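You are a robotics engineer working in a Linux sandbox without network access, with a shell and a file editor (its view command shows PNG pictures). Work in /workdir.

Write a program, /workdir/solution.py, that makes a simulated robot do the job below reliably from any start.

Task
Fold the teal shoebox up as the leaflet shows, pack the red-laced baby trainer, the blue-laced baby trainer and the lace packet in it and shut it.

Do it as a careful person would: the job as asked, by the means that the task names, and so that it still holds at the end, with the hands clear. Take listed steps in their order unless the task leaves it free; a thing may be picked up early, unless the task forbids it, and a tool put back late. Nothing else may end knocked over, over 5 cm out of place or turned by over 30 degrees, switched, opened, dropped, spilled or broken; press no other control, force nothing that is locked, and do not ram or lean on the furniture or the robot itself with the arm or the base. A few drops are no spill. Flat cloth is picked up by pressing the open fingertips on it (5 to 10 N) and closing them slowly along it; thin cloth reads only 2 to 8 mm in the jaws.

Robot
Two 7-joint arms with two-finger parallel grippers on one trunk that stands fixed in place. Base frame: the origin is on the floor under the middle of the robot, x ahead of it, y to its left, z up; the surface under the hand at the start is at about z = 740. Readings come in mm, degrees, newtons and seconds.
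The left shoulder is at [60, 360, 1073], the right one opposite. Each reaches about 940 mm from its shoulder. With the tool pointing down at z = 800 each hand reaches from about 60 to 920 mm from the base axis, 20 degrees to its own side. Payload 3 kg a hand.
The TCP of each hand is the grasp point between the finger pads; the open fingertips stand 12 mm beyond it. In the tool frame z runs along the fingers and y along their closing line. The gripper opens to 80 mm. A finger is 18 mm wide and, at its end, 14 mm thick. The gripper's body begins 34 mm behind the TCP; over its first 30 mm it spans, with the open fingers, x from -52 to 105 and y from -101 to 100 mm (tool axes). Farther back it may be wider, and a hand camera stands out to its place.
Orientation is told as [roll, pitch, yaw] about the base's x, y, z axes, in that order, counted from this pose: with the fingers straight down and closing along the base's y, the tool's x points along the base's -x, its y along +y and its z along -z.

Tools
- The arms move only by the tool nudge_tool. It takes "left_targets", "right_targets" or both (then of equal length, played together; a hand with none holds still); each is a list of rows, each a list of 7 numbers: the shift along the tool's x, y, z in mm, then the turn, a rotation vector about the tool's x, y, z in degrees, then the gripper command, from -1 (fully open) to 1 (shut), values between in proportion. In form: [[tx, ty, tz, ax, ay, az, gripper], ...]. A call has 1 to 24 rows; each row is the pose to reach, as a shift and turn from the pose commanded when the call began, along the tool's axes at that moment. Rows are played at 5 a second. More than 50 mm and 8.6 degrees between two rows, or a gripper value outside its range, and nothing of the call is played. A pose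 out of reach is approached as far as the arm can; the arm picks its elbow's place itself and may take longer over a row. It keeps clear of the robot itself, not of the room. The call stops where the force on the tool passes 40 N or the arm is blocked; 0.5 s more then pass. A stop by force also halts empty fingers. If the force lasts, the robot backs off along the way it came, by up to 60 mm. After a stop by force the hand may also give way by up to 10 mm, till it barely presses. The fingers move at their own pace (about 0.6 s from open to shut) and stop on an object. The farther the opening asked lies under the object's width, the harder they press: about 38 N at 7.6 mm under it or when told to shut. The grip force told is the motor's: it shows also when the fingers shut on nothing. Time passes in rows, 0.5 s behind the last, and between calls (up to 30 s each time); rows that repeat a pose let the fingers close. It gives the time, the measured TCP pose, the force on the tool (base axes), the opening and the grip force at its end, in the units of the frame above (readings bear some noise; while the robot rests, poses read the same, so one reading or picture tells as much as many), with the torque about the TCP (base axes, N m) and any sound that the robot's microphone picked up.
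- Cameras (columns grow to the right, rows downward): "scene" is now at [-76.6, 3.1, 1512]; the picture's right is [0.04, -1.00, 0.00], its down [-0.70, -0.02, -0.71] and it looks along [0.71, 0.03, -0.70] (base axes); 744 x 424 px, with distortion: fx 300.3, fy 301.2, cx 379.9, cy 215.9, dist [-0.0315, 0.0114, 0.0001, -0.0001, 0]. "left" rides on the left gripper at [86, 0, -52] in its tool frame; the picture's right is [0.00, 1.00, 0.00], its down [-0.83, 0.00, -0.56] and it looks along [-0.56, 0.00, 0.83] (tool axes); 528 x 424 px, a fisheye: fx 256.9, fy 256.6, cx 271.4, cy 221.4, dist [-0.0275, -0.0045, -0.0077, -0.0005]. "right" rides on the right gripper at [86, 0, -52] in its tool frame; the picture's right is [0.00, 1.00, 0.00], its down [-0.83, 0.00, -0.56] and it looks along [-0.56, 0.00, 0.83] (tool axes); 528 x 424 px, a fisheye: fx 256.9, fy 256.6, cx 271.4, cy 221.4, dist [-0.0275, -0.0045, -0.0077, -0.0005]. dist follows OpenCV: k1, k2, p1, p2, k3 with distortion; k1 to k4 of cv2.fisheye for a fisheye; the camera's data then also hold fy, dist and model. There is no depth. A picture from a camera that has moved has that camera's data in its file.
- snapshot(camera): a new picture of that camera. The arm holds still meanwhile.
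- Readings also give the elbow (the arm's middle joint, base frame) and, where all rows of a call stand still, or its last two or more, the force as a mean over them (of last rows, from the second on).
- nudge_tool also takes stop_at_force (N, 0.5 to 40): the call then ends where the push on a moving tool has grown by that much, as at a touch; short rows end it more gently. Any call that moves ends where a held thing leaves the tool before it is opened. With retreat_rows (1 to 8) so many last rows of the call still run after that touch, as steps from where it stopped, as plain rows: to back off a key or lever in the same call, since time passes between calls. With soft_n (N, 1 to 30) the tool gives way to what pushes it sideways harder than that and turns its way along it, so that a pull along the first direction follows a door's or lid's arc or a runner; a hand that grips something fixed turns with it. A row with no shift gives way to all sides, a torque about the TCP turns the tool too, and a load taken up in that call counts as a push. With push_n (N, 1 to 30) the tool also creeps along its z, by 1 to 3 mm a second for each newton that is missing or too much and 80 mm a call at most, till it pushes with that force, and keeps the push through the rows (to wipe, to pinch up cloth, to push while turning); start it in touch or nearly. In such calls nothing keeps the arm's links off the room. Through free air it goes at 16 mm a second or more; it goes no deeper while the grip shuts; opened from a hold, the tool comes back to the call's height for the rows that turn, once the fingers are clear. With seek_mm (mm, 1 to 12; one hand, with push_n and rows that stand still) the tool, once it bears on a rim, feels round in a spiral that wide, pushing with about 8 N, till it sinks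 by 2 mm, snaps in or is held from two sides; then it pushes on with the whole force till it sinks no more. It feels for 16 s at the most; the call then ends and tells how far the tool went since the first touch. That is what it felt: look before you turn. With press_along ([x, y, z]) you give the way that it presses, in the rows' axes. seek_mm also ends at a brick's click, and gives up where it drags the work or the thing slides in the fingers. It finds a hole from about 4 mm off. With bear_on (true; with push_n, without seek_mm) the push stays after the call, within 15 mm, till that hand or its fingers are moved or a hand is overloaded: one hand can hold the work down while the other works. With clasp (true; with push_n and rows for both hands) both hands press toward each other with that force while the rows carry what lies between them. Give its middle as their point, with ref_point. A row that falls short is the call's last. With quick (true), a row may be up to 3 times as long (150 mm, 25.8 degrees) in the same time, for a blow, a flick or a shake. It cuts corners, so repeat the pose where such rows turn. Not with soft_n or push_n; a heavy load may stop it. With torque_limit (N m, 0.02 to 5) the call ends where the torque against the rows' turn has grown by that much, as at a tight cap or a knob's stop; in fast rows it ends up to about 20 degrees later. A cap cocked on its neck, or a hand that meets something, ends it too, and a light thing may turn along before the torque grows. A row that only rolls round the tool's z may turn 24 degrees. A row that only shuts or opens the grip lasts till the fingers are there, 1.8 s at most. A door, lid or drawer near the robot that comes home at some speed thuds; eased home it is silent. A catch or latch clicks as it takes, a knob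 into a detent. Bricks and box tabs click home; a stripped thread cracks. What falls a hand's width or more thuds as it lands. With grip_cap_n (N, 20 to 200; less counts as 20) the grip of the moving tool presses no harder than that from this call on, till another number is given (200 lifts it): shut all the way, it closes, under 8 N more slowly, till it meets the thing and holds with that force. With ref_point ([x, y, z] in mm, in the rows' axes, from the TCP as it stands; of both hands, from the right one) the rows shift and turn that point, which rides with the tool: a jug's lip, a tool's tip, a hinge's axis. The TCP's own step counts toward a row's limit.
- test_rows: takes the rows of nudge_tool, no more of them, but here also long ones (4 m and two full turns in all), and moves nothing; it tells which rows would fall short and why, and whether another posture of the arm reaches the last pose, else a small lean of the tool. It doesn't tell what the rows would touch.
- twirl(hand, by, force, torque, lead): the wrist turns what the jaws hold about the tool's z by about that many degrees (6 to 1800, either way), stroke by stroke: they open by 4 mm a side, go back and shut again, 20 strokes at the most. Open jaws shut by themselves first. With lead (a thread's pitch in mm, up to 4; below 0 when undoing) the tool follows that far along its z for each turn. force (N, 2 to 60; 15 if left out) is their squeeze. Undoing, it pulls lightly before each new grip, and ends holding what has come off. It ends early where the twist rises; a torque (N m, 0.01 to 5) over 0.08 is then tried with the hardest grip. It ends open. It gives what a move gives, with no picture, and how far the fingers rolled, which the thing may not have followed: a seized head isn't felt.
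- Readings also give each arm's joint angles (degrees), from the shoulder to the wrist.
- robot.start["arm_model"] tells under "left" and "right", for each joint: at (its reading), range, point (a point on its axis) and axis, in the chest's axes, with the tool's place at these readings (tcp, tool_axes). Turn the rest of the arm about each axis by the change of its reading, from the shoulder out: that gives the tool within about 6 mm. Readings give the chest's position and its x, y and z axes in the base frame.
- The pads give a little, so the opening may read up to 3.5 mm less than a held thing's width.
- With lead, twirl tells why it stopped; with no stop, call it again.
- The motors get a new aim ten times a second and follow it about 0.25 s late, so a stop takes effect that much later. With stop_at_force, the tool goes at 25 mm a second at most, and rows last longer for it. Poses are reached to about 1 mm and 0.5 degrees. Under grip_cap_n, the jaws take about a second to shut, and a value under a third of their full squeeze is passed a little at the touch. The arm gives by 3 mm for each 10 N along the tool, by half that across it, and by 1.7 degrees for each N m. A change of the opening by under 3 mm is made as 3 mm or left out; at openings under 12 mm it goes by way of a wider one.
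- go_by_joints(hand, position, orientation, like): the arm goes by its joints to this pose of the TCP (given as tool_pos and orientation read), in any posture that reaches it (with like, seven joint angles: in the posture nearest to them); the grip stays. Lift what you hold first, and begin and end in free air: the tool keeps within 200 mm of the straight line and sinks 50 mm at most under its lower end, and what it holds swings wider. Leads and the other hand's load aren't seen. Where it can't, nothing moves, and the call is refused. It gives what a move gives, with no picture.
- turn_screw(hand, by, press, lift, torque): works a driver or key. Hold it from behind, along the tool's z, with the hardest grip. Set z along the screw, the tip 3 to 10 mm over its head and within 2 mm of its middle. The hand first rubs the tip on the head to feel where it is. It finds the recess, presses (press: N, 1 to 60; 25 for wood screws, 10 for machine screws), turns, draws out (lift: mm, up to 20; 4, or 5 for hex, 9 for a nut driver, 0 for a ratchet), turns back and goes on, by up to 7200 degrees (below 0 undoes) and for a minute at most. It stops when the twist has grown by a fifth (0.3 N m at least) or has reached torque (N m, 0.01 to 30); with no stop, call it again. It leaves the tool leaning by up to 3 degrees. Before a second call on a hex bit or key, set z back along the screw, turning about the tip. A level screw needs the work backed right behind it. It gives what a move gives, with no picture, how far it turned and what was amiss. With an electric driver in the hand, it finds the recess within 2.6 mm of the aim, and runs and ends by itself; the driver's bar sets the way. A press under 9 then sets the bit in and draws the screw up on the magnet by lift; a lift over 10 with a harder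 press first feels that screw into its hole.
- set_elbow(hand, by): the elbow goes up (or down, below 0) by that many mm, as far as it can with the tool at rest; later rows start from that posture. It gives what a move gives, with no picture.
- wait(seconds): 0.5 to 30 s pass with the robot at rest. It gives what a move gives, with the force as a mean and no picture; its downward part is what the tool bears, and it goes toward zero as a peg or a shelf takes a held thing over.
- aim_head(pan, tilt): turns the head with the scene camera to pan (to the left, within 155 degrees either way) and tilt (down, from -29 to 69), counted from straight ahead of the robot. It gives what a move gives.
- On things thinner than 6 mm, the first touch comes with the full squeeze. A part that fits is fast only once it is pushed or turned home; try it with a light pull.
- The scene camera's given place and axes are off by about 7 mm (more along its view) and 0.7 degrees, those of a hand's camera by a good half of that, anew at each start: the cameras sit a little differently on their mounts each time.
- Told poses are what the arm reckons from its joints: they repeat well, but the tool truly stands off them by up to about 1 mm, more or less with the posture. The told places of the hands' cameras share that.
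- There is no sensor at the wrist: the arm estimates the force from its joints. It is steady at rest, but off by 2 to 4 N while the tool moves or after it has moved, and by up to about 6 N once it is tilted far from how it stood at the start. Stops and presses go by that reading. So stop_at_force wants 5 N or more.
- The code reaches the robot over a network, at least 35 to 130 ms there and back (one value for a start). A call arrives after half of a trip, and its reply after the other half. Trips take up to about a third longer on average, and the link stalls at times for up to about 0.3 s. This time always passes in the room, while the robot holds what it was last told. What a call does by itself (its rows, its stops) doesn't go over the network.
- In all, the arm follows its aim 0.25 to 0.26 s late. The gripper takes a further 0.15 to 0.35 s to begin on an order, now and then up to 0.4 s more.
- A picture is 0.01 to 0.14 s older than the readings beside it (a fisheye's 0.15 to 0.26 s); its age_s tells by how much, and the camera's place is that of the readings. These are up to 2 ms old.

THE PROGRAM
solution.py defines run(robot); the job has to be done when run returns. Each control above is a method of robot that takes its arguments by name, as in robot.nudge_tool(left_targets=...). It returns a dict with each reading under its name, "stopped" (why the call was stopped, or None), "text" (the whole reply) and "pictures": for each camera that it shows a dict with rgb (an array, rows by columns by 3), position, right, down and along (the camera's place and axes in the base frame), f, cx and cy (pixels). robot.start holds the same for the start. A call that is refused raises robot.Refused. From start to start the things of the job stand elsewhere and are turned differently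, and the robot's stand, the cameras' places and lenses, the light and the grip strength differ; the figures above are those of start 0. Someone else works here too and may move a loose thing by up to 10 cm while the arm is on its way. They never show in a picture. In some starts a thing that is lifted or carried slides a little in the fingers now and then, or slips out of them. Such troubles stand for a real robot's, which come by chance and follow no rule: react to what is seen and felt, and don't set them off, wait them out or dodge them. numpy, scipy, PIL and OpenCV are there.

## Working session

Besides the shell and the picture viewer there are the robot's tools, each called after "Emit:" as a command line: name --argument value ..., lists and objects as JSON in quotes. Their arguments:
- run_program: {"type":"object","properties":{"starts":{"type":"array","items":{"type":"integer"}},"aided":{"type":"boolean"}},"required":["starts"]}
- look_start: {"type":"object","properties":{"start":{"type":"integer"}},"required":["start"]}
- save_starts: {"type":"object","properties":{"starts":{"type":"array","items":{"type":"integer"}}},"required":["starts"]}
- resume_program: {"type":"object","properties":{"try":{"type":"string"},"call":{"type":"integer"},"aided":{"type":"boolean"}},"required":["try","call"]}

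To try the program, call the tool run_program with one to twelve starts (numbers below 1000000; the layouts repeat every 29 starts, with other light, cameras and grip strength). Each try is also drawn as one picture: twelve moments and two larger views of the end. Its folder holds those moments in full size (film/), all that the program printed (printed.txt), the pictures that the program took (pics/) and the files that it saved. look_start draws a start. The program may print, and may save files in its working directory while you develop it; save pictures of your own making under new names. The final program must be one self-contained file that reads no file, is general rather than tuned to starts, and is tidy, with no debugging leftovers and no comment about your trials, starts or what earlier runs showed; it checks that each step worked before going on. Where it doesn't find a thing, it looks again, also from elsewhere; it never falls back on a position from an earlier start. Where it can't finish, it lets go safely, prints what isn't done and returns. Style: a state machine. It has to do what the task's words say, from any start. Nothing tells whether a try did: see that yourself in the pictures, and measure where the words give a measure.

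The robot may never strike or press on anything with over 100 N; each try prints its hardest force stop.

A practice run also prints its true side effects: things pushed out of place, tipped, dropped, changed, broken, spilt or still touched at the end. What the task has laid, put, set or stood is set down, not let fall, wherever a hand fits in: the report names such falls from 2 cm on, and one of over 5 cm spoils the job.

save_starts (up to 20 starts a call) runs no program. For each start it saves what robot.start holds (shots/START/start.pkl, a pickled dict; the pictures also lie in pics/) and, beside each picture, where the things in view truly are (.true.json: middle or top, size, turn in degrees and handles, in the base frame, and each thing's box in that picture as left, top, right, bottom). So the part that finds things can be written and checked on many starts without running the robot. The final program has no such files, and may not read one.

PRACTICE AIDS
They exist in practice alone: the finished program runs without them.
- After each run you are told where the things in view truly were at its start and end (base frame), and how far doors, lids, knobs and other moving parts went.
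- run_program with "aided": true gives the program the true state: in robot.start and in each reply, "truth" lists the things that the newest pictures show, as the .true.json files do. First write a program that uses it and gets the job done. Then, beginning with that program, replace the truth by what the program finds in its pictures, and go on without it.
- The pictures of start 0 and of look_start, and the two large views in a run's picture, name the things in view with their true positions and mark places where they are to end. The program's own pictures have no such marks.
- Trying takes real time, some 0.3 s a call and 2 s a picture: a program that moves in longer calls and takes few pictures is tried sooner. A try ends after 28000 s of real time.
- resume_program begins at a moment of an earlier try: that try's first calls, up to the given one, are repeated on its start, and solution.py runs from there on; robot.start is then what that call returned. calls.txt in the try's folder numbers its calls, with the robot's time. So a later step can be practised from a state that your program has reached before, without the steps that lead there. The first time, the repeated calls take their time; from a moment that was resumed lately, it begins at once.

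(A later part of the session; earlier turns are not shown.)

```bash
cd /workdir && wc -l src/*.py && ls runs | tail -8 && cat mk.sh
```

```text
   82 src/10_geom.py
   56 src/15_box.py
   33 src/18_chain.py
  138 src/20_arms.py
   82 src/25_view.py
  126 src/28_shape.py
   82 src/29_goods.py
  150 src/30_eyes.py
  325 src/40_moves.py
  282 src/50_job.py
   26 src/60_run.py
 1382 total
058_start5
059_start5
060_start5
061_start5
062_start5
063_start5
064_start5
065_start5
#!/bin/bash
# ./mk.sh [final | RESUME_PKL|- STOP ATTEMPTS]
cd /workdir
if [ "$1" = final ]; then cat src/*.py > solution.py; else
R=None; [ -n "$1" ] && [ "$1" != - ] && R="'/workdir/runs/$1'"
(cat src/*.py; echo "RESUME=$R; STOP=${2:-99}; ATTEMPTS=${3:-5}"; cat dev/rec.py; [ -n "$4" ] && cat $4) > solution.py; fi
python3 -m py_compile solution.py
```

```bash
cd /workdir && cat src/10_geom.py src/15_box.py src/18_chain.py src/20_arms.py
```

```text
import cv2
import numpy as np
from scipy.spatial.transform import Rotation

HANDS = ("left", "right")
OTHER = {"left": "right", "right": "left"}
UP = np.array([0.0, 0.0, 1.0])
TIP = 12.2          # fingertips beyond the TCP
FINGER = 12.4       # thickness of a fingertip
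CARD = 1.6
BOARD = 746.0       # height of the board that the things lie on


class Trouble(Exception):
    """A step did not go as it should."""


def turn(axis, degrees):
    axis = np.asarray(axis, float)
    return Rotation.from_rotvec(axis / np.linalg.norm(axis) * np.radians(degrees)).as_matrix()


def wrap(degrees, period=360.0):
    return (degrees + period / 2) % period - period / 2


def heading(degrees):
    return np.array([np.cos(np.radians(degrees)), np.sin(np.radians(degrees)), 0.0])


def attitude(camera, toward=0.0, lean=0.0):
    """Tool axes: fingers down, the camera's side at heading `camera`, the wrist leaning `toward`."""
    return turn(heading(toward + 90), lean) @ turn(UP, camera) @ np.diag([1.0, -1.0, -1.0])


DOWN = attitude(-90)


def foremost(axes, direction, gap=0.0, finger=0):
    """The point (tool frame) that leads in `direction`, of both fingertips or of one (finger = 1 or -1)."""
    faces = (finger * gap / 2 if finger else -gap / 2 - FINGER, (finger or 1) * (gap / 2 + FINGER))
    corners = np.array([(x, y, TIP) for x in (-9, 9) for y in faces])
    ahead = axes.T @ np.asarray(direction, float) / np.linalg.norm(direction)
    reach = corners @ ahead
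    middle = np.average(corners, axis=0, weights=np.exp((reach - reach.max()) / 5))
    return middle + ahead * (reach.max() - middle @ ahead)


class Frame:
    """A level frame on the board. With mirror = -1 its first axis is reversed."""

    def __init__(self, origin, yaw, mirror=1):
        self.origin = np.array(origin, float)
        self.yaw = wrap(float(yaw))
        self.mirror = mirror
        self.axes = turn(UP, yaw) @ np.diag([mirror, 1.0, 1.0])

    def __call__(self, point):
        return self.origin + np.asarray(point, float) @ self.axes.T

    def local(self, point):
        return (np.asarray(point, float) - self.origin) @ self.axes

    def side(self, hand):
        """The frame whose first axis points to that hand's side."""
        return Frame(self.origin, self.yaw, 1 if hand == "right" else -1)

    def way(self, point, axes, gap=None, step=8.0, part=(0, 0, 0)):
        """A waypoint that puts `part` of the tool at `point`, both given in this frame."""
        position = self(np.asarray(point, float) - axes @ np.asarray(part, float))
        return Way(position, self.axes @ axes @ np.diag([1.0, self.mirror, 1.0]), gap, step)

    def touch(self, point, axes, direction, gap=0.0, step=8.0, finger=0):
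        """A waypoint that puts the fingertip leading in `direction` at `point`."""
        return self.way(point, axes, gap, step, foremost(axes, direction, gap, finger))


class Way:
    """A waypoint of the TCP; None keeps what was before. `step` is the travel of one row in mm."""

    def __init__(self, position=None, axes=None, gap=None, step=40.0):
        self.position, self.axes, self.gap, self.step = position, axes, gap, step


def mirrored(outline):
    return [(-u, v) for u, v in outline][::-1]


def box_panels():
    """name: (parent, point on the crease, its axis, outline), flat, u to the right and v to the lid."""
    ear = [(83, 57.5), (136, 57.5), (136, 95), (112, 109), (83, 111)]
    panels = {
        "base": (None, None, None, [(-85.5, -56), (85.5, -56), (85.5, 56), (-85.5, 56)]),
        "front": ("base", (0, -56), (-1, 0),
                  [(-83, -113), (-10, -113), (-7, -106), (0, -103), (7, -106), (10, -113), (83, -113),
                   (83, -56), (-83, -56)]),
        "back": ("base", (0, 56), (1, 0), [(-83, 56), (83, 56), (83, 113), (-83, 113)]),
        "lid": ("back", (0, 113), (1, 0),
                [(-78.5, 113), (78.5, 113), (78.5, 218), (73.5, 222.5), (-73.5, 222.5), (-78.5, 218)]),
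        "tuck": ("lid", (0, 222.5), (1, 0),
                 [(-73.5, 222.5), (73.5, 222.5), (73, 255), (67, 269), (54, 275), (-54, 275), (-67, 269), (-73, 255)]),
    }
    for side, sign in (("R", 1), ("L", -1)):
        for name, parent, crease, outline in (
                ("fe", "front", 83, [(u, -v) for u, v in ear][::-1]),
                ("be", "back", 83, ear),
                ("out", "base", 85.5, [(85.5, -56), (142.5, -56), (142.5, 56), (85.5, 56)]),
                ("top", side + "out", 142.5, [(142.5, -54), (147.7, -54), (147.7, 54), (142.5, 54)]),
                ("in", side + "top", 147.7, [(147.7, -54), (204, -51), (204, 51), (147.7, 54)]),
                ("wing", "lid", 78.5,
                 [(78.5, 114), (88, 116), (100, 124), (112, 137), (127, 162), (127, 200), (78.5, 218)])):
            panels[side + name] = (parent, (crease * sign, 0), (0, -sign), outline if sign > 0 else mirrored(outline))
    return panels


PANELS = box_panels()


def placements(folds):
    """Rotation and shift of every panel for the given crease angles."""
    placed = {"base": (np.eye(3), np.zeros(3))}
    for name, (parent, point, axis, _) in PANELS.items():
        if parent:
            bend, point = turn((*axis, 0), folds.get(name, 0.0)), np.array([*point, CARD / 2])
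            axes, shift = placed[parent]
            placed[name] = (axes @ bend, axes @ (point - bend @ point) + shift)
    return placed


def spot(folds, name, u, v, w=0.0):
    """Where the point (u, v, w) of a panel lies, and the normal of the panel's inner face."""
    axes, shift = placements(folds)[name]
    return axes @ np.array([u, v, w], float) + shift, axes[:, 2]


def blend(first, second, share):
    twist = Rotation.from_matrix(first.T @ second).as_rotvec()
    return first @ Rotation.from_rotvec(twist * np.clip(share, 0, 1)).as_matrix()


class Chain:
    """The kinematics of one arm."""

    def __init__(self, model, chest):
        self.points, self.axes = np.array(model["point"], float) + chest, np.array(model["axis"], float)
        self.zero, self.limits = np.array(model["at"], float), np.array(model["range"], float).T
        self.tool = np.array(model["tcp"], float) + chest, np.array(model["tool_axes"], float).T

    def forward(self, angles):
        """The tool's position and axes, and the point and direction of every joint."""
        axes, shift, points, directions = np.eye(3), np.zeros(3), [], []
        for point, axis, angle in zip(self.points, self.axes, angles - self.zero):
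            points.append(axes @ point + shift)
            directions.append(axes @ axis)
            bend = turn(axis, angle)
            axes, shift = axes @ bend, axes @ (point - bend @ point) + shift
        return axes @ self.tool[0] + shift, axes @ self.tool[1], np.array(points), np.array(directions)

    def solve(self, way, seed, margin=3.0):
        """Joint angles near `seed` that reach the waypoint, or None."""
        angles = np.array(seed, float)
        for _ in range(60):
            position, axes, points, directions = self.forward(angles)
            error = np.r_[(way.position - position) / 300, Rotation.from_matrix(way.axes @ axes.T).as_rotvec()]
            if np.linalg.norm(error) < 2e-3:
                return angles
            slopes = np.vstack([np.cross(directions, position - points).T / 300, directions.T])
            error *= min(1, 0.3 / np.linalg.norm(error))
            step = slopes.T @ np.linalg.solve(slopes @ slopes.T + 1e-4 * np.eye(6), error)
            angles = np.clip(angles + np.degrees(step), self.limits[0] + margin, self.limits[1] - margin)
        return None


class Arms:
    """Plays waypoints as rows and keeps track of the commanded poses."""

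    def __init__(self, robot):
        self.robot = robot
        self.reading = robot.start
        self.chains = {hand: Chain(robot.start["arm_model"][hand], np.array(robot.start["chest position"]))
                       for hand in HANDS}
        self.aim = {}
        self.clicks = 0
        self.laden = None
        self.opening = {hand: self.gap(hand) for hand in HANDS}
        self.resync()

    def position(self, hand):
        return np.array(self.reading[hand + "_tool_pos"], float)

    def axes(self, hand):
        angles = self.reading[hand + "_orientation"]
        return Rotation.from_euler("xyz", angles, degrees=True).as_matrix() @ np.diag([-1.0, 1.0, -1.0])

    def gap(self, hand):
        return float(self.reading[hand + "_finger_gap"])

    def force(self, hand):
        return np.array(self.reading[hand + "_contact_force"], float)

    def resync(self, hands=HANDS):
        for hand in hands:
            self.aim[hand] = (self.position(hand), self.axes(hand))

    def miss(self, hand, pose=None):
        """How far the hand is off a pose, in shares of what counts as not reached. A loaded arm gives way."""
        position, axes = (pose or self.aim[hand])[:2]
        twist = Rotation.from_matrix(self.axes(hand).T @ axes).magnitude()
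        slack = 1 + max(0, np.linalg.norm(self.force(hand)) - 8) / 12
        return max(np.linalg.norm(self.position(hand) - position) / 13, np.degrees(twist) / 7) / slack

    def poses(self, hand, ways):
        (position, axes), gap = self.aim[hand], self.opening[hand]
        out = []
        for way in ways:
            goal = position if way.position is None else np.asarray(way.position, float)
            goal_axes = axes if way.axes is None else way.axes
            goal_gap = gap if way.gap is None else way.gap
            twist = Rotation.from_matrix(axes.T @ goal_axes).as_rotvec()
            count = int(max(1, np.ceil(np.linalg.norm(goal - position) / way.step),
                            np.ceil(np.degrees(np.linalg.norm(twist)) / min(8.0, 2 + way.step / 2))))
            for share in np.arange(1, count + 1) / count:
                out.append((position + (goal - position) * share,
                            axes @ Rotation.from_rotvec(twist * share).as_matrix(), goal_gap))
            position, axes, gap = goal, goal_axes, goal_gap
        return out

    def rows(self, hand, poses):
        origin, basis = self.aim[hand]
        return [[*(basis.T @ (position - origin)).tolist(),
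                 *np.degrees(Rotation.from_matrix(basis.T @ axes).as_rotvec()).tolist(),
                 float(np.clip(1 - gap / 40, -1, 1))] for position, axes, gap in poses]

    def play(self, part, options):
        """Play {hand: poses} in one call. The number of rows that are still to be played."""
        rows = {hand + "_targets": self.rows(hand, path) for hand, path in part.items()}
        self.reading = self.robot.nudge_tool(**rows, **options)
        self.clicks += self.reading["text"].count("click")
        for hand, path in part.items():
            self.aim[hand], self.opening[hand] = path[-1][:2], path[-1][2]
        if not self.reading["stopped"] and all(self.miss(hand) < 1 for hand in part):
            return 0
        self.resync(HANDS if self.reading["stopped"] else part)
        away = sum(np.array([self.miss(hand, pose) for pose in path]) for hand, path in part.items())
        return len(away) - int(np.argmin(away))

    def move(self, paths, **options):
        """Play {hand: waypoints}. True if a touch that was asked for ended the move."""
        poses = {hand: self.poses(hand, ways) for hand, ways in paths.items()}
        length = max(map(len, poses.values()))
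        first = shortfalls = 0
        while first < length:
            last = min(first + 24, length)
            left = self.play({hand: (path + path[-1:] * length)[first:last] for hand, path in poses.items()}, options)
            stopped = self.reading["stopped"] or ""
            if "left the tool" in stopped:
                if self.laden:
                    raise Trouble("the thing has slipped out of the fingers")
            elif stopped:
                if "stop_at_force" in options:
                    return True
                raise Trouble(f"the arm was stopped: {stopped}")
            shortfalls += left > 0
            if shortfalls > 2:
                raise Trouble("an arm does not reach its pose")
            first = last - left
        return False

    def turning(self, hand, way):
        """Waypoints that lead the upright hand to `way`, turning the way round that its wrist allows, or None."""
        position, axes = self.aim[hand]
        camera, goal = (np.degrees(np.arctan2(a[1, 0], a[0, 0])) for a in (axes, way.axes))
        short = wrap(goal - camera)
        for twist in (short, short - np.copysign(360, short)):
            ways = [Way(position + (way.position - position) * share, attitude(camera + twist * share), way.gap, way.step)
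                    for share in np.linspace(0, 1, int(abs(twist) / 32) + 2)[1:]]
            angles = self.reading[hand + "_joint angles"]
            for each in ways:
                angles = None if angles is None else self.chains[hand].solve(each, angles, 5)
            if angles is not None:
                return ways
        return None

    def swing(self, hand, way, posture):
        """Go through free air by the joints, so that the arm ends near `posture`."""
        angles = Rotation.from_matrix(way.axes @ np.diag([-1.0, 1.0, -1.0])).as_euler("xyz", degrees=True)
        for swivel in (0, 5, -5, 12, -12):
            like = self.chains[hand].solve(way, posture + swivel * np.array([-1, 0, 1, 0, 0, 0, 0]))
            if like is None:
                continue
            try:
                self.reading = self.robot.go_by_joints(hand=hand, position=way.position.tolist(),
                                                       orientation=angles.tolist(), like=like.tolist())
            except self.robot.Refused:
                continue
            self.resync(HANDS if self.reading["stopped"] else (hand,))
            if self.reading["stopped"]:
                raise Trouble(f"the arm was stopped: {self.reading['stopped']}")
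            break
        self.go(hand, way)

    def go(self, hand, *ways, **options):
        return self.move({hand: ways}, **options)

    def shift(self, hand, offset, step=8.0, gap=None):
        return Way(self.aim[hand][0] + np.asarray(offset, float), None, gap, step)

    def wait(self, seconds=0.5):
        self.reading = self.robot.wait(seconds=seconds)
```

```bash
cd /workdir && cat src/25_view.py src/28_shape.py src/29_goods.py src/30_eyes.py
```

```text
BROWN = np.array([140.0, 103.0, 80.0])


class View:
    """A hand camera's picture. `mount` corrects the camera's told place: three shifts (mm), three turns (degrees)."""

    def __init__(self, picture, mount, gains=1.0):
        self.mount = mount
        self.told = np.array(picture["position"], float), np.array([picture[k] for k in ("right", "down", "along")]).T
        self.focal, self.centre = np.array([picture["f"], picture["fy"]]), np.array([picture["cx"], picture["cy"]])
        self.angles = np.linspace(0, 1.25, 500)
        self.radii = self.angles * np.polyval([*picture["dist"][::-1], 1], self.angles ** 2)
        self.rgb = cv2.GaussianBlur(np.float32(picture["rgb"] * np.asarray(gains)), (0, 0), 0.7)
        red, green, blue = np.moveaxis(self.rgb, 2, 0)
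        light = red + green + blue + 15
        self.vivid = np.ptp(self.rgb, axis=2) > 0.07 * light
        self.tealness, self.brownness = green + blue - 2 * red, (red - green) / light
        self.teal = (self.tealness > 0.17 * light) & (green > 0.7 * blue) & (green > 1.2 * red)
        self.yellow = (green - blue > 0.17 * light) & (red > green) & (red - green < 0.9 * (green - blue))
        self.red = red - green - 1.5 * np.maximum(green - blue, 0) > 0.08 * light
        self.blue = (blue - green > 0.025 * light) & (blue > red)
        parts = blobs(self.teal, 150)
        self.card = sum((part for part in parts if part.sum() > parts[0].sum() / 3), np.zeros(self.teal.shape)) > 0

    def place(self, mount=None):
        mount = self.mount if mount is None else mount
        position, axes = self.told
        return position + axes @ mount[:3], axes @ Rotation.from_rotvec(np.radians(mount[3:])).as_matrix()

    def project(self, points, mount=None):
        position, axes = self.place(mount)
        seen = (np.asarray(points, float) - position) @ axes
        aside = np.hypot(seen[..., 0], seen[..., 1]) + 1e-9
        radius = np.interp(np.arctan2(aside, seen[..., 2]), self.angles, self.radii)
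        return seen[..., :2] * (radius / aside)[..., None] * self.focal + self.centre

    def rays(self, pixels):
        flat = (np.asarray(pixels, float) - self.centre) / self.focal
        radius = np.hypot(flat[..., 0], flat[..., 1]) + 1e-9
        angle = np.interp(radius, self.radii, self.angles)
        return np.concatenate([flat * (np.sin(angle) / radius)[..., None], np.cos(angle)[..., None]], -1) @ self.place()[1].T

    def ground(self, pixels, height=0.0):
        """Where the pixels' rays meet the level `height` over the board."""
        position, rays = self.place()[0], self.rays(pixels)
        return position + rays * ((BOARD + height - position[2]) / np.minimum(rays[..., 2:], -0.05))

    def balance(self):
        """Gains for the three colours that give the board its known brown."""
        ahead, aside = np.meshgrid(np.arange(460, 810, 10), np.arange(-380, 381, 10))
        pixels = self.project(np.dstack([ahead, aside, np.full(ahead.shape, BOARD)]))
        colours = self.sample(self.rgb, pixels)[self.sample(self.vivid & ~self.teal, pixels) > 0.9]
        return BROWN / np.median(colours, 0) if len(colours) > 100 else np.ones(3)

    def sample(self, layer, pixels):
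        pixels = np.asarray(pixels, np.float32)
        return cv2.remap(layer.astype(np.float32), pixels[..., 0], pixels[..., 1], cv2.INTER_LINEAR)


def blobs(mask, least):
    """The connected parts of a mask with that many pixels at least, the largest first."""
    count, labels, stats, _ = cv2.connectedComponentsWithStats(mask.astype(np.uint8))
    order = sorted(range(1, count), key=lambda label: -stats[label, cv2.CC_STAT_AREA])
    return [labels == label for label in order if stats[label, cv2.CC_STAT_AREA] >= least]


def pixels_of(mask):
    return np.argwhere(mask)[:, ::-1].astype(float)


def settle(errors, values, centre, spread, scale, rounds=3):
    """Robust least squares: makes errors(values) small, with each value kept about `spread` near `centre`."""
    values = np.array(values, float)
    for _ in range(rounds):
        now = errors(values)
        slopes = np.array([(errors(values + 0.05 * step) - now) / 0.05 for step in np.eye(len(values))]).T
        weights = 1 / (scale ** 2 + now ** 2)
        values -= np.linalg.solve(slopes.T @ (slopes * weights[:, None]) + np.diag(spread ** -2.0),
                                  slopes.T @ (weights * now) + (values - centre) / spread ** 2)
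    return values


def rim_points(outline, step):
    """Points along a panel's outline, and the direction of the outline at each."""
    corners = np.array([(*corner, CARD / 2) for corner in outline])
    points, directions = [], []
    for start, end in zip(corners, np.roll(corners, -1, 0)):
        length = np.linalg.norm(end - start)
        count = int(np.ceil(length / step))
        points += list(np.linspace(start, end, count, endpoint=False))
        directions += [(end - start) / length] * count
    return np.array(points), np.array(directions)


HUB = np.array([0.0, 50.0, 0.0])        # the middle of the flat blank
RIMS = {name: rim_points(panel[3], 7.0) for name, panel in PANELS.items()}


class Box(Frame):
    """The box as it stands: the frame of its floor and the angles of its creases."""

    def __init__(self, origin, yaw, folds=None):
        super().__init__((origin[0], origin[1], BOARD), yaw)
        self.folds = dict(folds or {})

    def changed(self, shift=(0, 0, 0), twist=0.0, **folds):
        return Box(self.origin + shift, self.yaw + twist, {**self.folds, **folds})

    def middle(self):
        return self.origin if self.folds.get("back", 0) > 45 else self(HUB)

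    def values(self, creases):
        return np.array([*self.origin[:2], self.yaw, *(self.folds.get(name, 0.0) for name in creases)])

    def with_values(self, values, creases):
        return Box(values[:2], values[2], {**self.folds, **dict(zip(creases, values[3:]))})

    def rims(self, ahead=0.0):
        """The outline points of every panel in the base frame, `ahead` mm along the outline."""
        placed = placements(self.folds)
        return [self((points + ahead * directions) @ placed[name][0].T + placed[name][1])
                for name, (points, directions) in RIMS.items()]

    def silhouette(self, view):
        canvas = np.zeros(view.teal.shape, np.uint8)
        for rim in self.rims():
            cv2.fillPoly(canvas, [np.round(view.project(rim) * 8).astype(np.int32)], 1, shift=3)
        return canvas > 0

    def misfit(self, views):
        """The pixels that contradict this box, as a share of the card that the views show."""
        wrong = 0
        for view in views:
            drawn = self.silhouette(view)
            wrong += np.count_nonzero(view.card & ~drawn) + np.count_nonzero(drawn & view.vivid & ~view.teal)
        return wrong / max(1, sum(np.count_nonzero(view.card) for view in views))

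    def edges(self, view, reach):
        """Which outline points lie on the silhouette, their normals in the picture, and the card's edge seen there."""
        pixels, ahead = (view.project(np.vstack(self.rims(step))) for step in (2.0, 2.5))
        normals = (ahead - pixels)[:, ::-1] * (1, -1)
        normals /= np.linalg.norm(normals, axis=1, keepdims=True) + 1e-9
        covered = view.sample(self.silhouette(view), pixels[:, None] + normals[:, None] * np.array([[2.0], [-2.0]])) > 0.5
        normals[covered[:, 0]] *= -1
        steps = np.arange(-reach - 3, reach + 3.1, 0.5)
        lines = pixels[:, None] + normals[:, None] * steps[:, None]
        inside = view.sample(view.card, lines) > 0.5
        leaving = inside[:, :-1] & ~inside[:, 1:] & (abs(steps[:-1]) <= reach)
        nearest = np.argmin(np.where(leaving, abs(steps[:-1]), np.inf), 1)
        fall = np.maximum(-np.diff(view.sample(view.tealness, lines)), 0) ** 2 + 1e-6
        fall *= abs(steps[:-1] - steps[nearest, None]) <= 2.5
        found = pixels + normals * (fall @ (steps[:-1] + 0.25) / fall.sum(1))[:, None]
        beyond = view.sample(view.vivid, found[:, None] + normals[:, None] * 3)[:, 0] > 0.5
        chosen = (covered[:, 0] != covered[:, 1]) & leaving.any(1) & beyond
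        return chosen, normals[chosen], found[chosen]

    def centred(self, views):
        """This box, shifted so that its silhouettes lie on the card."""
        shifts = []
        for view in views:
            drawn = self.silhouette(view)[::3, ::3]
            if drawn.any() and view.card[::3, ::3].any():
                seen, own = (view.ground(3 * pixels_of(mask).mean(0), 20) for mask in (view.card[::3, ::3], drawn))
                shifts.append(seen - own)
        return self.changed(np.mean(shifts, 0)) if shifts else self

    def searched(self, views):
        """This box at the place and in the direction that fit the views best."""
        start = self.centred(views).centred(views)
        tries = (start.changed(twist=twist).centred(views).centred(views) for twist in range(0, 360, 15))
        return min(tries, key=lambda box: box.misfit(views))

    def fitted(self, views, creases=(), reaches=(16, 8, 4, 3)):
        """This box with its place, its direction and the named creases fitted to the card's edges."""
        box, centre = self, np.r_[self.values(creases), 0]
        spread = np.array([50, 50, 30, *[8] * len(creases), 0.5])
        for reach in reaches:
            edges = [box.edges(view, reach) for view in views]

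            def errors(values):
                points = np.vstack(self.with_values(values, creases).rims(2.0))
                return np.concatenate([np.sum((view.project(points[chosen]) - found) * normals, 1)
                                       for view, (chosen, normals, found) in zip(views, edges)]) + values[-1]

            box = self.with_values(settle(errors, np.r_[box.values(creases), 0], centre, spread, reach / 4, 2), creases)
        return box


def calibrate(box, views):
    """Corrects the mounts of {hand: views} by the flat blank, which they show from several sides."""
    values = centre = np.r_[box.values(()), np.zeros(13)]
    spread = np.array([50, 50, 30, *[3, 3, 3, 0.4, 0.4, 0.4] * 2, 0.5])
    pairs = [(view, slice(3 + 6 * index, 9 + 6 * index)) for index, hand in enumerate(HANDS) for view in views[hand]]
    for reach in (12, 6, 3, 3):
        edges = [box.edges(view, reach) for view, _ in pairs]

        def errors(values):
            points = np.vstack(box.with_values(values, ()).rims(2.0))
            return np.concatenate([np.sum((view.project(points[chosen], values[part]) - found) * normals, 1)
                                   for (view, part), (chosen, normals, found) in zip(pairs, edges)]) + values[-1]

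        values = settle(errors, values, centre, spread, reach / 2, 2)
        box = box.with_values(values, ())
        for view, part in pairs:
            view.mount[:] = values[part]
    return box


def both_sides(points):
    return np.array([(sign * u, v, w) for u, v, w in points for sign in (1, -1)], float)


RED, BLUE, PACKET = "red-laced trainer", "blue-laced trainer", "lace packet"
TRAINER_HULL = both_sides([(5, 50, 10), (15.5, 42, 12), (20.5, 25, 9), (13.5, -42, 11), (6, -49.5, 11), (6.5, 49, 15),
                           (19.5, 30, 17), (6, 0, 35), (11, -19, 35), (13.5, -42.5, 34), (7.5, -48.5, 35.5)])
PACKET_HULL = both_sides([(15, v, w) for v in (-37.5, 37.5) for w in (0, 18)])
LACES = np.array([0, 6.5, 32.5])
COMPASS = np.array([heading(angle)[:2] for angle in range(0, 360, 12)])


class Good(Frame):
    """A thing to pack, its second axis along it (to a trainer's toe), upright or rolled on its side."""

    def __init__(self, name, origin, yaw, roll=0):
        super().__init__((origin[0], origin[1], BOARD), yaw)
        self.name, self.roll = name, roll
        self.hull = PACKET_HULL if name == PACKET else TRAINER_HULL
        self.size = np.array((30, 75, 18) if name == PACKET else (44, 105, 39), float)
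        self.misfit = 0.0

    def points(self, own=None):
        """Where the corners of its hull lie, or other points of its own."""
        centred = (self.hull if own is None else own) - UP * self.size[2] / 2
        return self(centred @ turn((0, 1, 0), self.roll).T + UP * self.size[0 if self.roll else 2] / 2)

    def corners(self):
        """Its hull together with its footprint."""
        return self.points(np.vstack([self.hull, self.hull * (1, 1, 0)]))

    def fitted(self, view, patch):
        """This thing, moved on the board till its hull fits the patch of the picture."""
        def errors(values):
            good = Good(self.name, values[:2], values[2], self.roll)
            return np.r_[patch.errors(view.project(good.points())),
                         [] if patch.laces is None else view.project(good.points(LACES)) - patch.laces]

        start = np.array([*self.origin[:2], self.yaw])
        values = settle(errors, start, start, np.array([50.0, 50, 60]), 3.0, 7)
        good = Good(self.name, values[:2], values[2], self.roll)
        good.misfit = np.mean(abs(errors(values))) * np.linalg.norm(view.place()[0] - good.origin) / view.focal[0]
        return good


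class Patch:
    """The pixels of one of the goods."""

    def __init__(self, view, mask, trainer):
        self.pixels = pixels_of(mask)
        self.extent = (self.pixels @ COMPASS.T).max(0) + 0.3
        self.area = cv2.fillConvexPoly(np.zeros(mask.shape, np.uint8), cv2.convexHull(np.int32(self.pixels)), 1) > 0
        self.name, self.laces = PACKET, None
        if trainer:
            laces = {RED: view.red & self.area, BLUE: view.blue & self.area}
            name = max(laces, key=lambda key: laces[key].sum())
            shown = laces[name].sum() > 0.01 * self.area.sum()
            self.name, self.laces = (name, pixels_of(laces[name]).mean(0)) if shown else (None, None)

    def errors(self, corners):
        return (corners @ COMPASS.T).max(0) - self.extent

    def good(self, view):
        """The thing on the board that explains these pixels best."""
        spread = view.ground(self.pixels, 15)[:, :2]
        long = np.linalg.eigh(np.cov(spread.T))[1][:, 1]
        yaw = np.degrees(np.arctan2(long[1], long[0])) - 90
        tries = [Good(self.name, spread.mean(0), yaw + twist, roll).fitted(view, self)
                 for twist in (0, 180) for roll in (0, 90, -90)]
        return min(tries, key=lambda good: good.misfit + 0.3 * bool(good.roll))


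def patches(view):
    """The patches that have the colours of the goods."""
    def parts(mask):
        return blobs(cv2.morphologyEx(np.uint8(mask), cv2.MORPH_CLOSE, np.ones((3, 3))), 100)

    trainers = [Patch(view, mask, True) for mask in parts(view.yellow)]
    laces = sum((patch.area for patch in trainers), np.zeros(view.red.shape)) > 0
    return trainers + [Patch(view, mask, False) for mask in parts(view.red) if laces[mask].mean() < 0.5]


def front_edge(views):
    """The frame of the board's front edge: where, going ahead, the brown begins."""
    ahead, aside = np.meshgrid(np.arange(280.0, 580), np.arange(-300.0, 301, 10))
    step = np.r_[-np.ones(8), 0, np.ones(8)] / 8
    points = []
    for view in views:
        pixels = view.project(np.dstack([ahead, aside, np.full(ahead.shape, BOARD)]))
        plain = view.sample(~(view.teal | view.red | view.yellow) & (view.rgb.sum(2) > 40), pixels) > 0.99
        plain = cv2.erode(np.uint8(plain), np.ones((1, 25)), borderValue=0)
        rise = cv2.filter2D(view.sample(view.brownness, pixels), -1, step[None]) * plain
        points += [(ahead[row, line.argmax()], aside[row, 0]) for row, line in enumerate(rise) if line.max() > 0.04]
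    if len(points) < 30:
        raise Trouble("the board's edge is not to be seen")
    x, y = np.array(points).T
    start = np.array([max(x, key=lambda each: np.sum(abs(x - each) < 5)), 0.0])
    at, yaw = settle(lambda line: line[0] - np.radians(line[1]) * y - x, start, start, np.array([20.0, 2]), 1.5, 8)
    return Frame((at, 0, BOARD), yaw)


class Eyes:
    """Finds the box and the goods with the two hand cameras."""

    def __init__(self, robot, arms):
        self.robot, self.arms = robot, arms
        self.mounts = {hand: np.zeros(6) for hand in HANDS}
        self.gains = {hand: View(robot.start["pictures"][hand], self.mounts[hand]).balance() for hand in HANDS}
        self.edge = None

    def view(self, hand):
        return View(self.robot.snapshot(camera=hand)["pictures"][hand], self.mounts[hand], self.gains[hand])

    def views_over(self, point, aside=140, camera=0, hands=HANDS):
        """Pictures from high over both sides of a point, the cameras outward (0) or turned to the robot (-90)."""
        arms, frame = self.arms, Frame((np.clip(point[0], 420, 680), np.clip(point[1], -160, 160), BOARD), -90)
        ways = {hand: frame.side(hand).way((aside, 0, 265), attitude(camera), 80) for hand in hands}
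        for hand in sorted(hands, key=lambda hand: frame.side(hand).axes[:, 0] @ (arms.aim[hand][0] - ways[hand].position)):
            if arms.miss(hand, (ways[hand].position, ways[hand].axes)) > 1 or arms.opening[hand] < 80:
                arms.swing(hand, ways[hand], (20, 5, 0, 135, 10, 45, -60 - camera))
        return [self.view(hand) for hand in hands]

    def survey(self):
        """Find the flat blank, calibrate the cameras on it and find the board's edge."""
        for mount in self.mounts.values():
            mount[:] = 0
        views = [self.view(hand) for hand in HANDS]
        box = Box((560, 0), 0).searched(views).fitted(views)
        middle = box(HUB) if box.misfit(views) < 0.4 else (560, 0)
        pairs = [self.views_over((min(middle[0], 600), middle[1]), camera=camera) for camera in (-70, 70, 0)]
        views = sum(pairs, [])
        box = calibrate(box.searched(views).fitted(views), dict(zip(HANDS, zip(*pairs))))
        if box.misfit(views) > 0.08:
            raise Trouble("the flat blank is not to be seen")
        self.edge = front_edge(views)
        return box

    @staticmethod
    def best(guesses, views):
        """The guess, fitted to the views, that explains them best. Creases at 90 degrees count as locked."""
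        def fit(box):
            return box.fitted(views, [name for name, angle in box.folds.items() if angle != 90])

        fits = [fit(guess) for guess in guesses]
        if min(box.misfit(views) for box in fits) > 0.1:
            fits += [fit(start) for guess in guesses for start in (guess.centred(views), guess.searched(views))]
        return min(fits, key=lambda box: box.misfit(views))

    def box(self, *guesses, hands=HANDS):
        """The box in one of the guessed shapes; where it is not seen well, from nearer and from other sides."""
        middle = guesses[0].middle()
        for aside, camera in ((140, 0), (140, 0), (170, -60), (170, 50)):
            views = self.views_over(middle, aside, camera, hands)
            box = self.best(guesses, views)
            moved, middle = np.linalg.norm(box.middle() - middle), box.middle()
            if box.misfit(views) < 0.25 and moved < 50:
                return box
        raise Trouble("the box is not to be seen in the shape it should have")

    def on_board(self, view):
        """The goods that a view shows on the board."""
        near = [patch for patch in patches(view)
                if np.all(abs(self.edge.local(view.ground(patch.pixels.mean(0), 15))[:2] - (225, 0)) < (260, 520))]
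        return [good for good in (patch.good(view) for patch in near) if good.misfit < 4]

    def goods(self, aside=290, ahead=150, camera=-90):
        """The goods on the board, each as the nearer camera sees it."""
        seen = [(np.linalg.norm(view.place()[0] - good.origin) * (1 + good.misfit), good)
                for view in self.views_over(self.edge((ahead, 0, 0)), aside, camera) for good in self.on_board(view)]
        found = []
        for _, good in sorted(seen, key=lambda pair: pair[0]):
            if all(np.linalg.norm(good.origin - other.origin) > 35 for other in found):
                found.append(good)
        return found

    def again(self, hand, good):
        """The same thing as that hand's camera sees it now, or None."""
        names = (PACKET,) if good.name == PACKET else (good.name, None)
        seen = [each for each in self.on_board(self.view(hand))
                if each.name in names and np.linalg.norm(each.origin - good.origin) < 150]
        return min(seen, key=lambda each: np.linalg.norm(each.origin - good.origin), default=None)

    def packed(self, hand, box):
        """The names of the goods that this camera sees wholly within the box's opening."""
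        view = self.view(hand)
        return [patch.name for patch in patches(view)
                if np.all(abs(box.local(view.ground(patch.pixels, 58))[:, :2]) < (84, 61))]


class Load:
    """A thing in the fingers, watched by that hand's camera. `grip` is the pose that it was taken in."""

    def __init__(self, eyes, hand, good, grip):
        self.eyes, self.hand, self.good = eyes, hand, good
        marks = np.array([(0, -37.5, 0), (0, 37.5, 18)] if good.name == PACKET else [(0, -49.5, 11), (0, -47, 35.5)])
        self.marks, self.hull = ((points - grip.position) @ grip.axes for points in (good.points(marks), good.corners()))
        self.bias = self.offsets()(np.zeros(2))

    @staticmethod
    def slid(points, sag, tilt):
        return points @ turn((0, 1, 0), tilt).T + (0, 0, sag)

    def offsets(self):
        """For a sag and a tilt, by how many pixels a new picture belies the two ends of the thing's near face."""
        view, arms = self.eyes.view(self.hand), self.eyes.arms

        def marks(values):
            return view.project(arms.position(self.hand) + self.slid(self.marks, *values) @ arms.axes(self.hand).T)

        column, row = marks(np.zeros(2)).mean(0).astype(int)
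        strip = np.s_[:, column - 5:column + 6]
        colour = (view.red if self.good.name == PACKET else view.yellow)[strip].mean(1) > 0.3
        light = view.rgb[strip][..., 0].mean(1)
        bridge = np.ones((25 if self.good.name == PACKET else 3, 1))
        face = cv2.morphologyEx(np.uint8(colour & (light > 0.5 * light[row]))[:, None], cv2.MORPH_CLOSE, bridge)[:, 0]
        if not face[row]:
            raise Trouble(f"the {self.good.name} does not sit right in the fingers")
        ends = np.array([row - np.argmin(face[row::-1]), row + np.argmin(face[row:])])
        return lambda values: marks(values)[:, 1] - ends

    def corners(self):
        """Its corners about the TCP as it hangs now, in the axes of a box that the hand is square to."""
        if self.eyes.arms.gap(self.hand) < 8:
            raise Trouble(f"the {self.good.name} has slipped out of the fingers")
        offsets = self.offsets()
        self.sag, self.tilt = settle(lambda values: offsets(values) - self.bias, np.zeros(2), np.zeros(2),
                                     np.array([6.0, 10]), 2.0, 8)
        if abs(self.sag) > 10 or abs(self.tilt) > 14:
            raise Trouble(f"the {self.good.name} has shifted in the fingers")
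        return self.slid(self.hull, self.sag, self.tilt) @ DOWN.T
```

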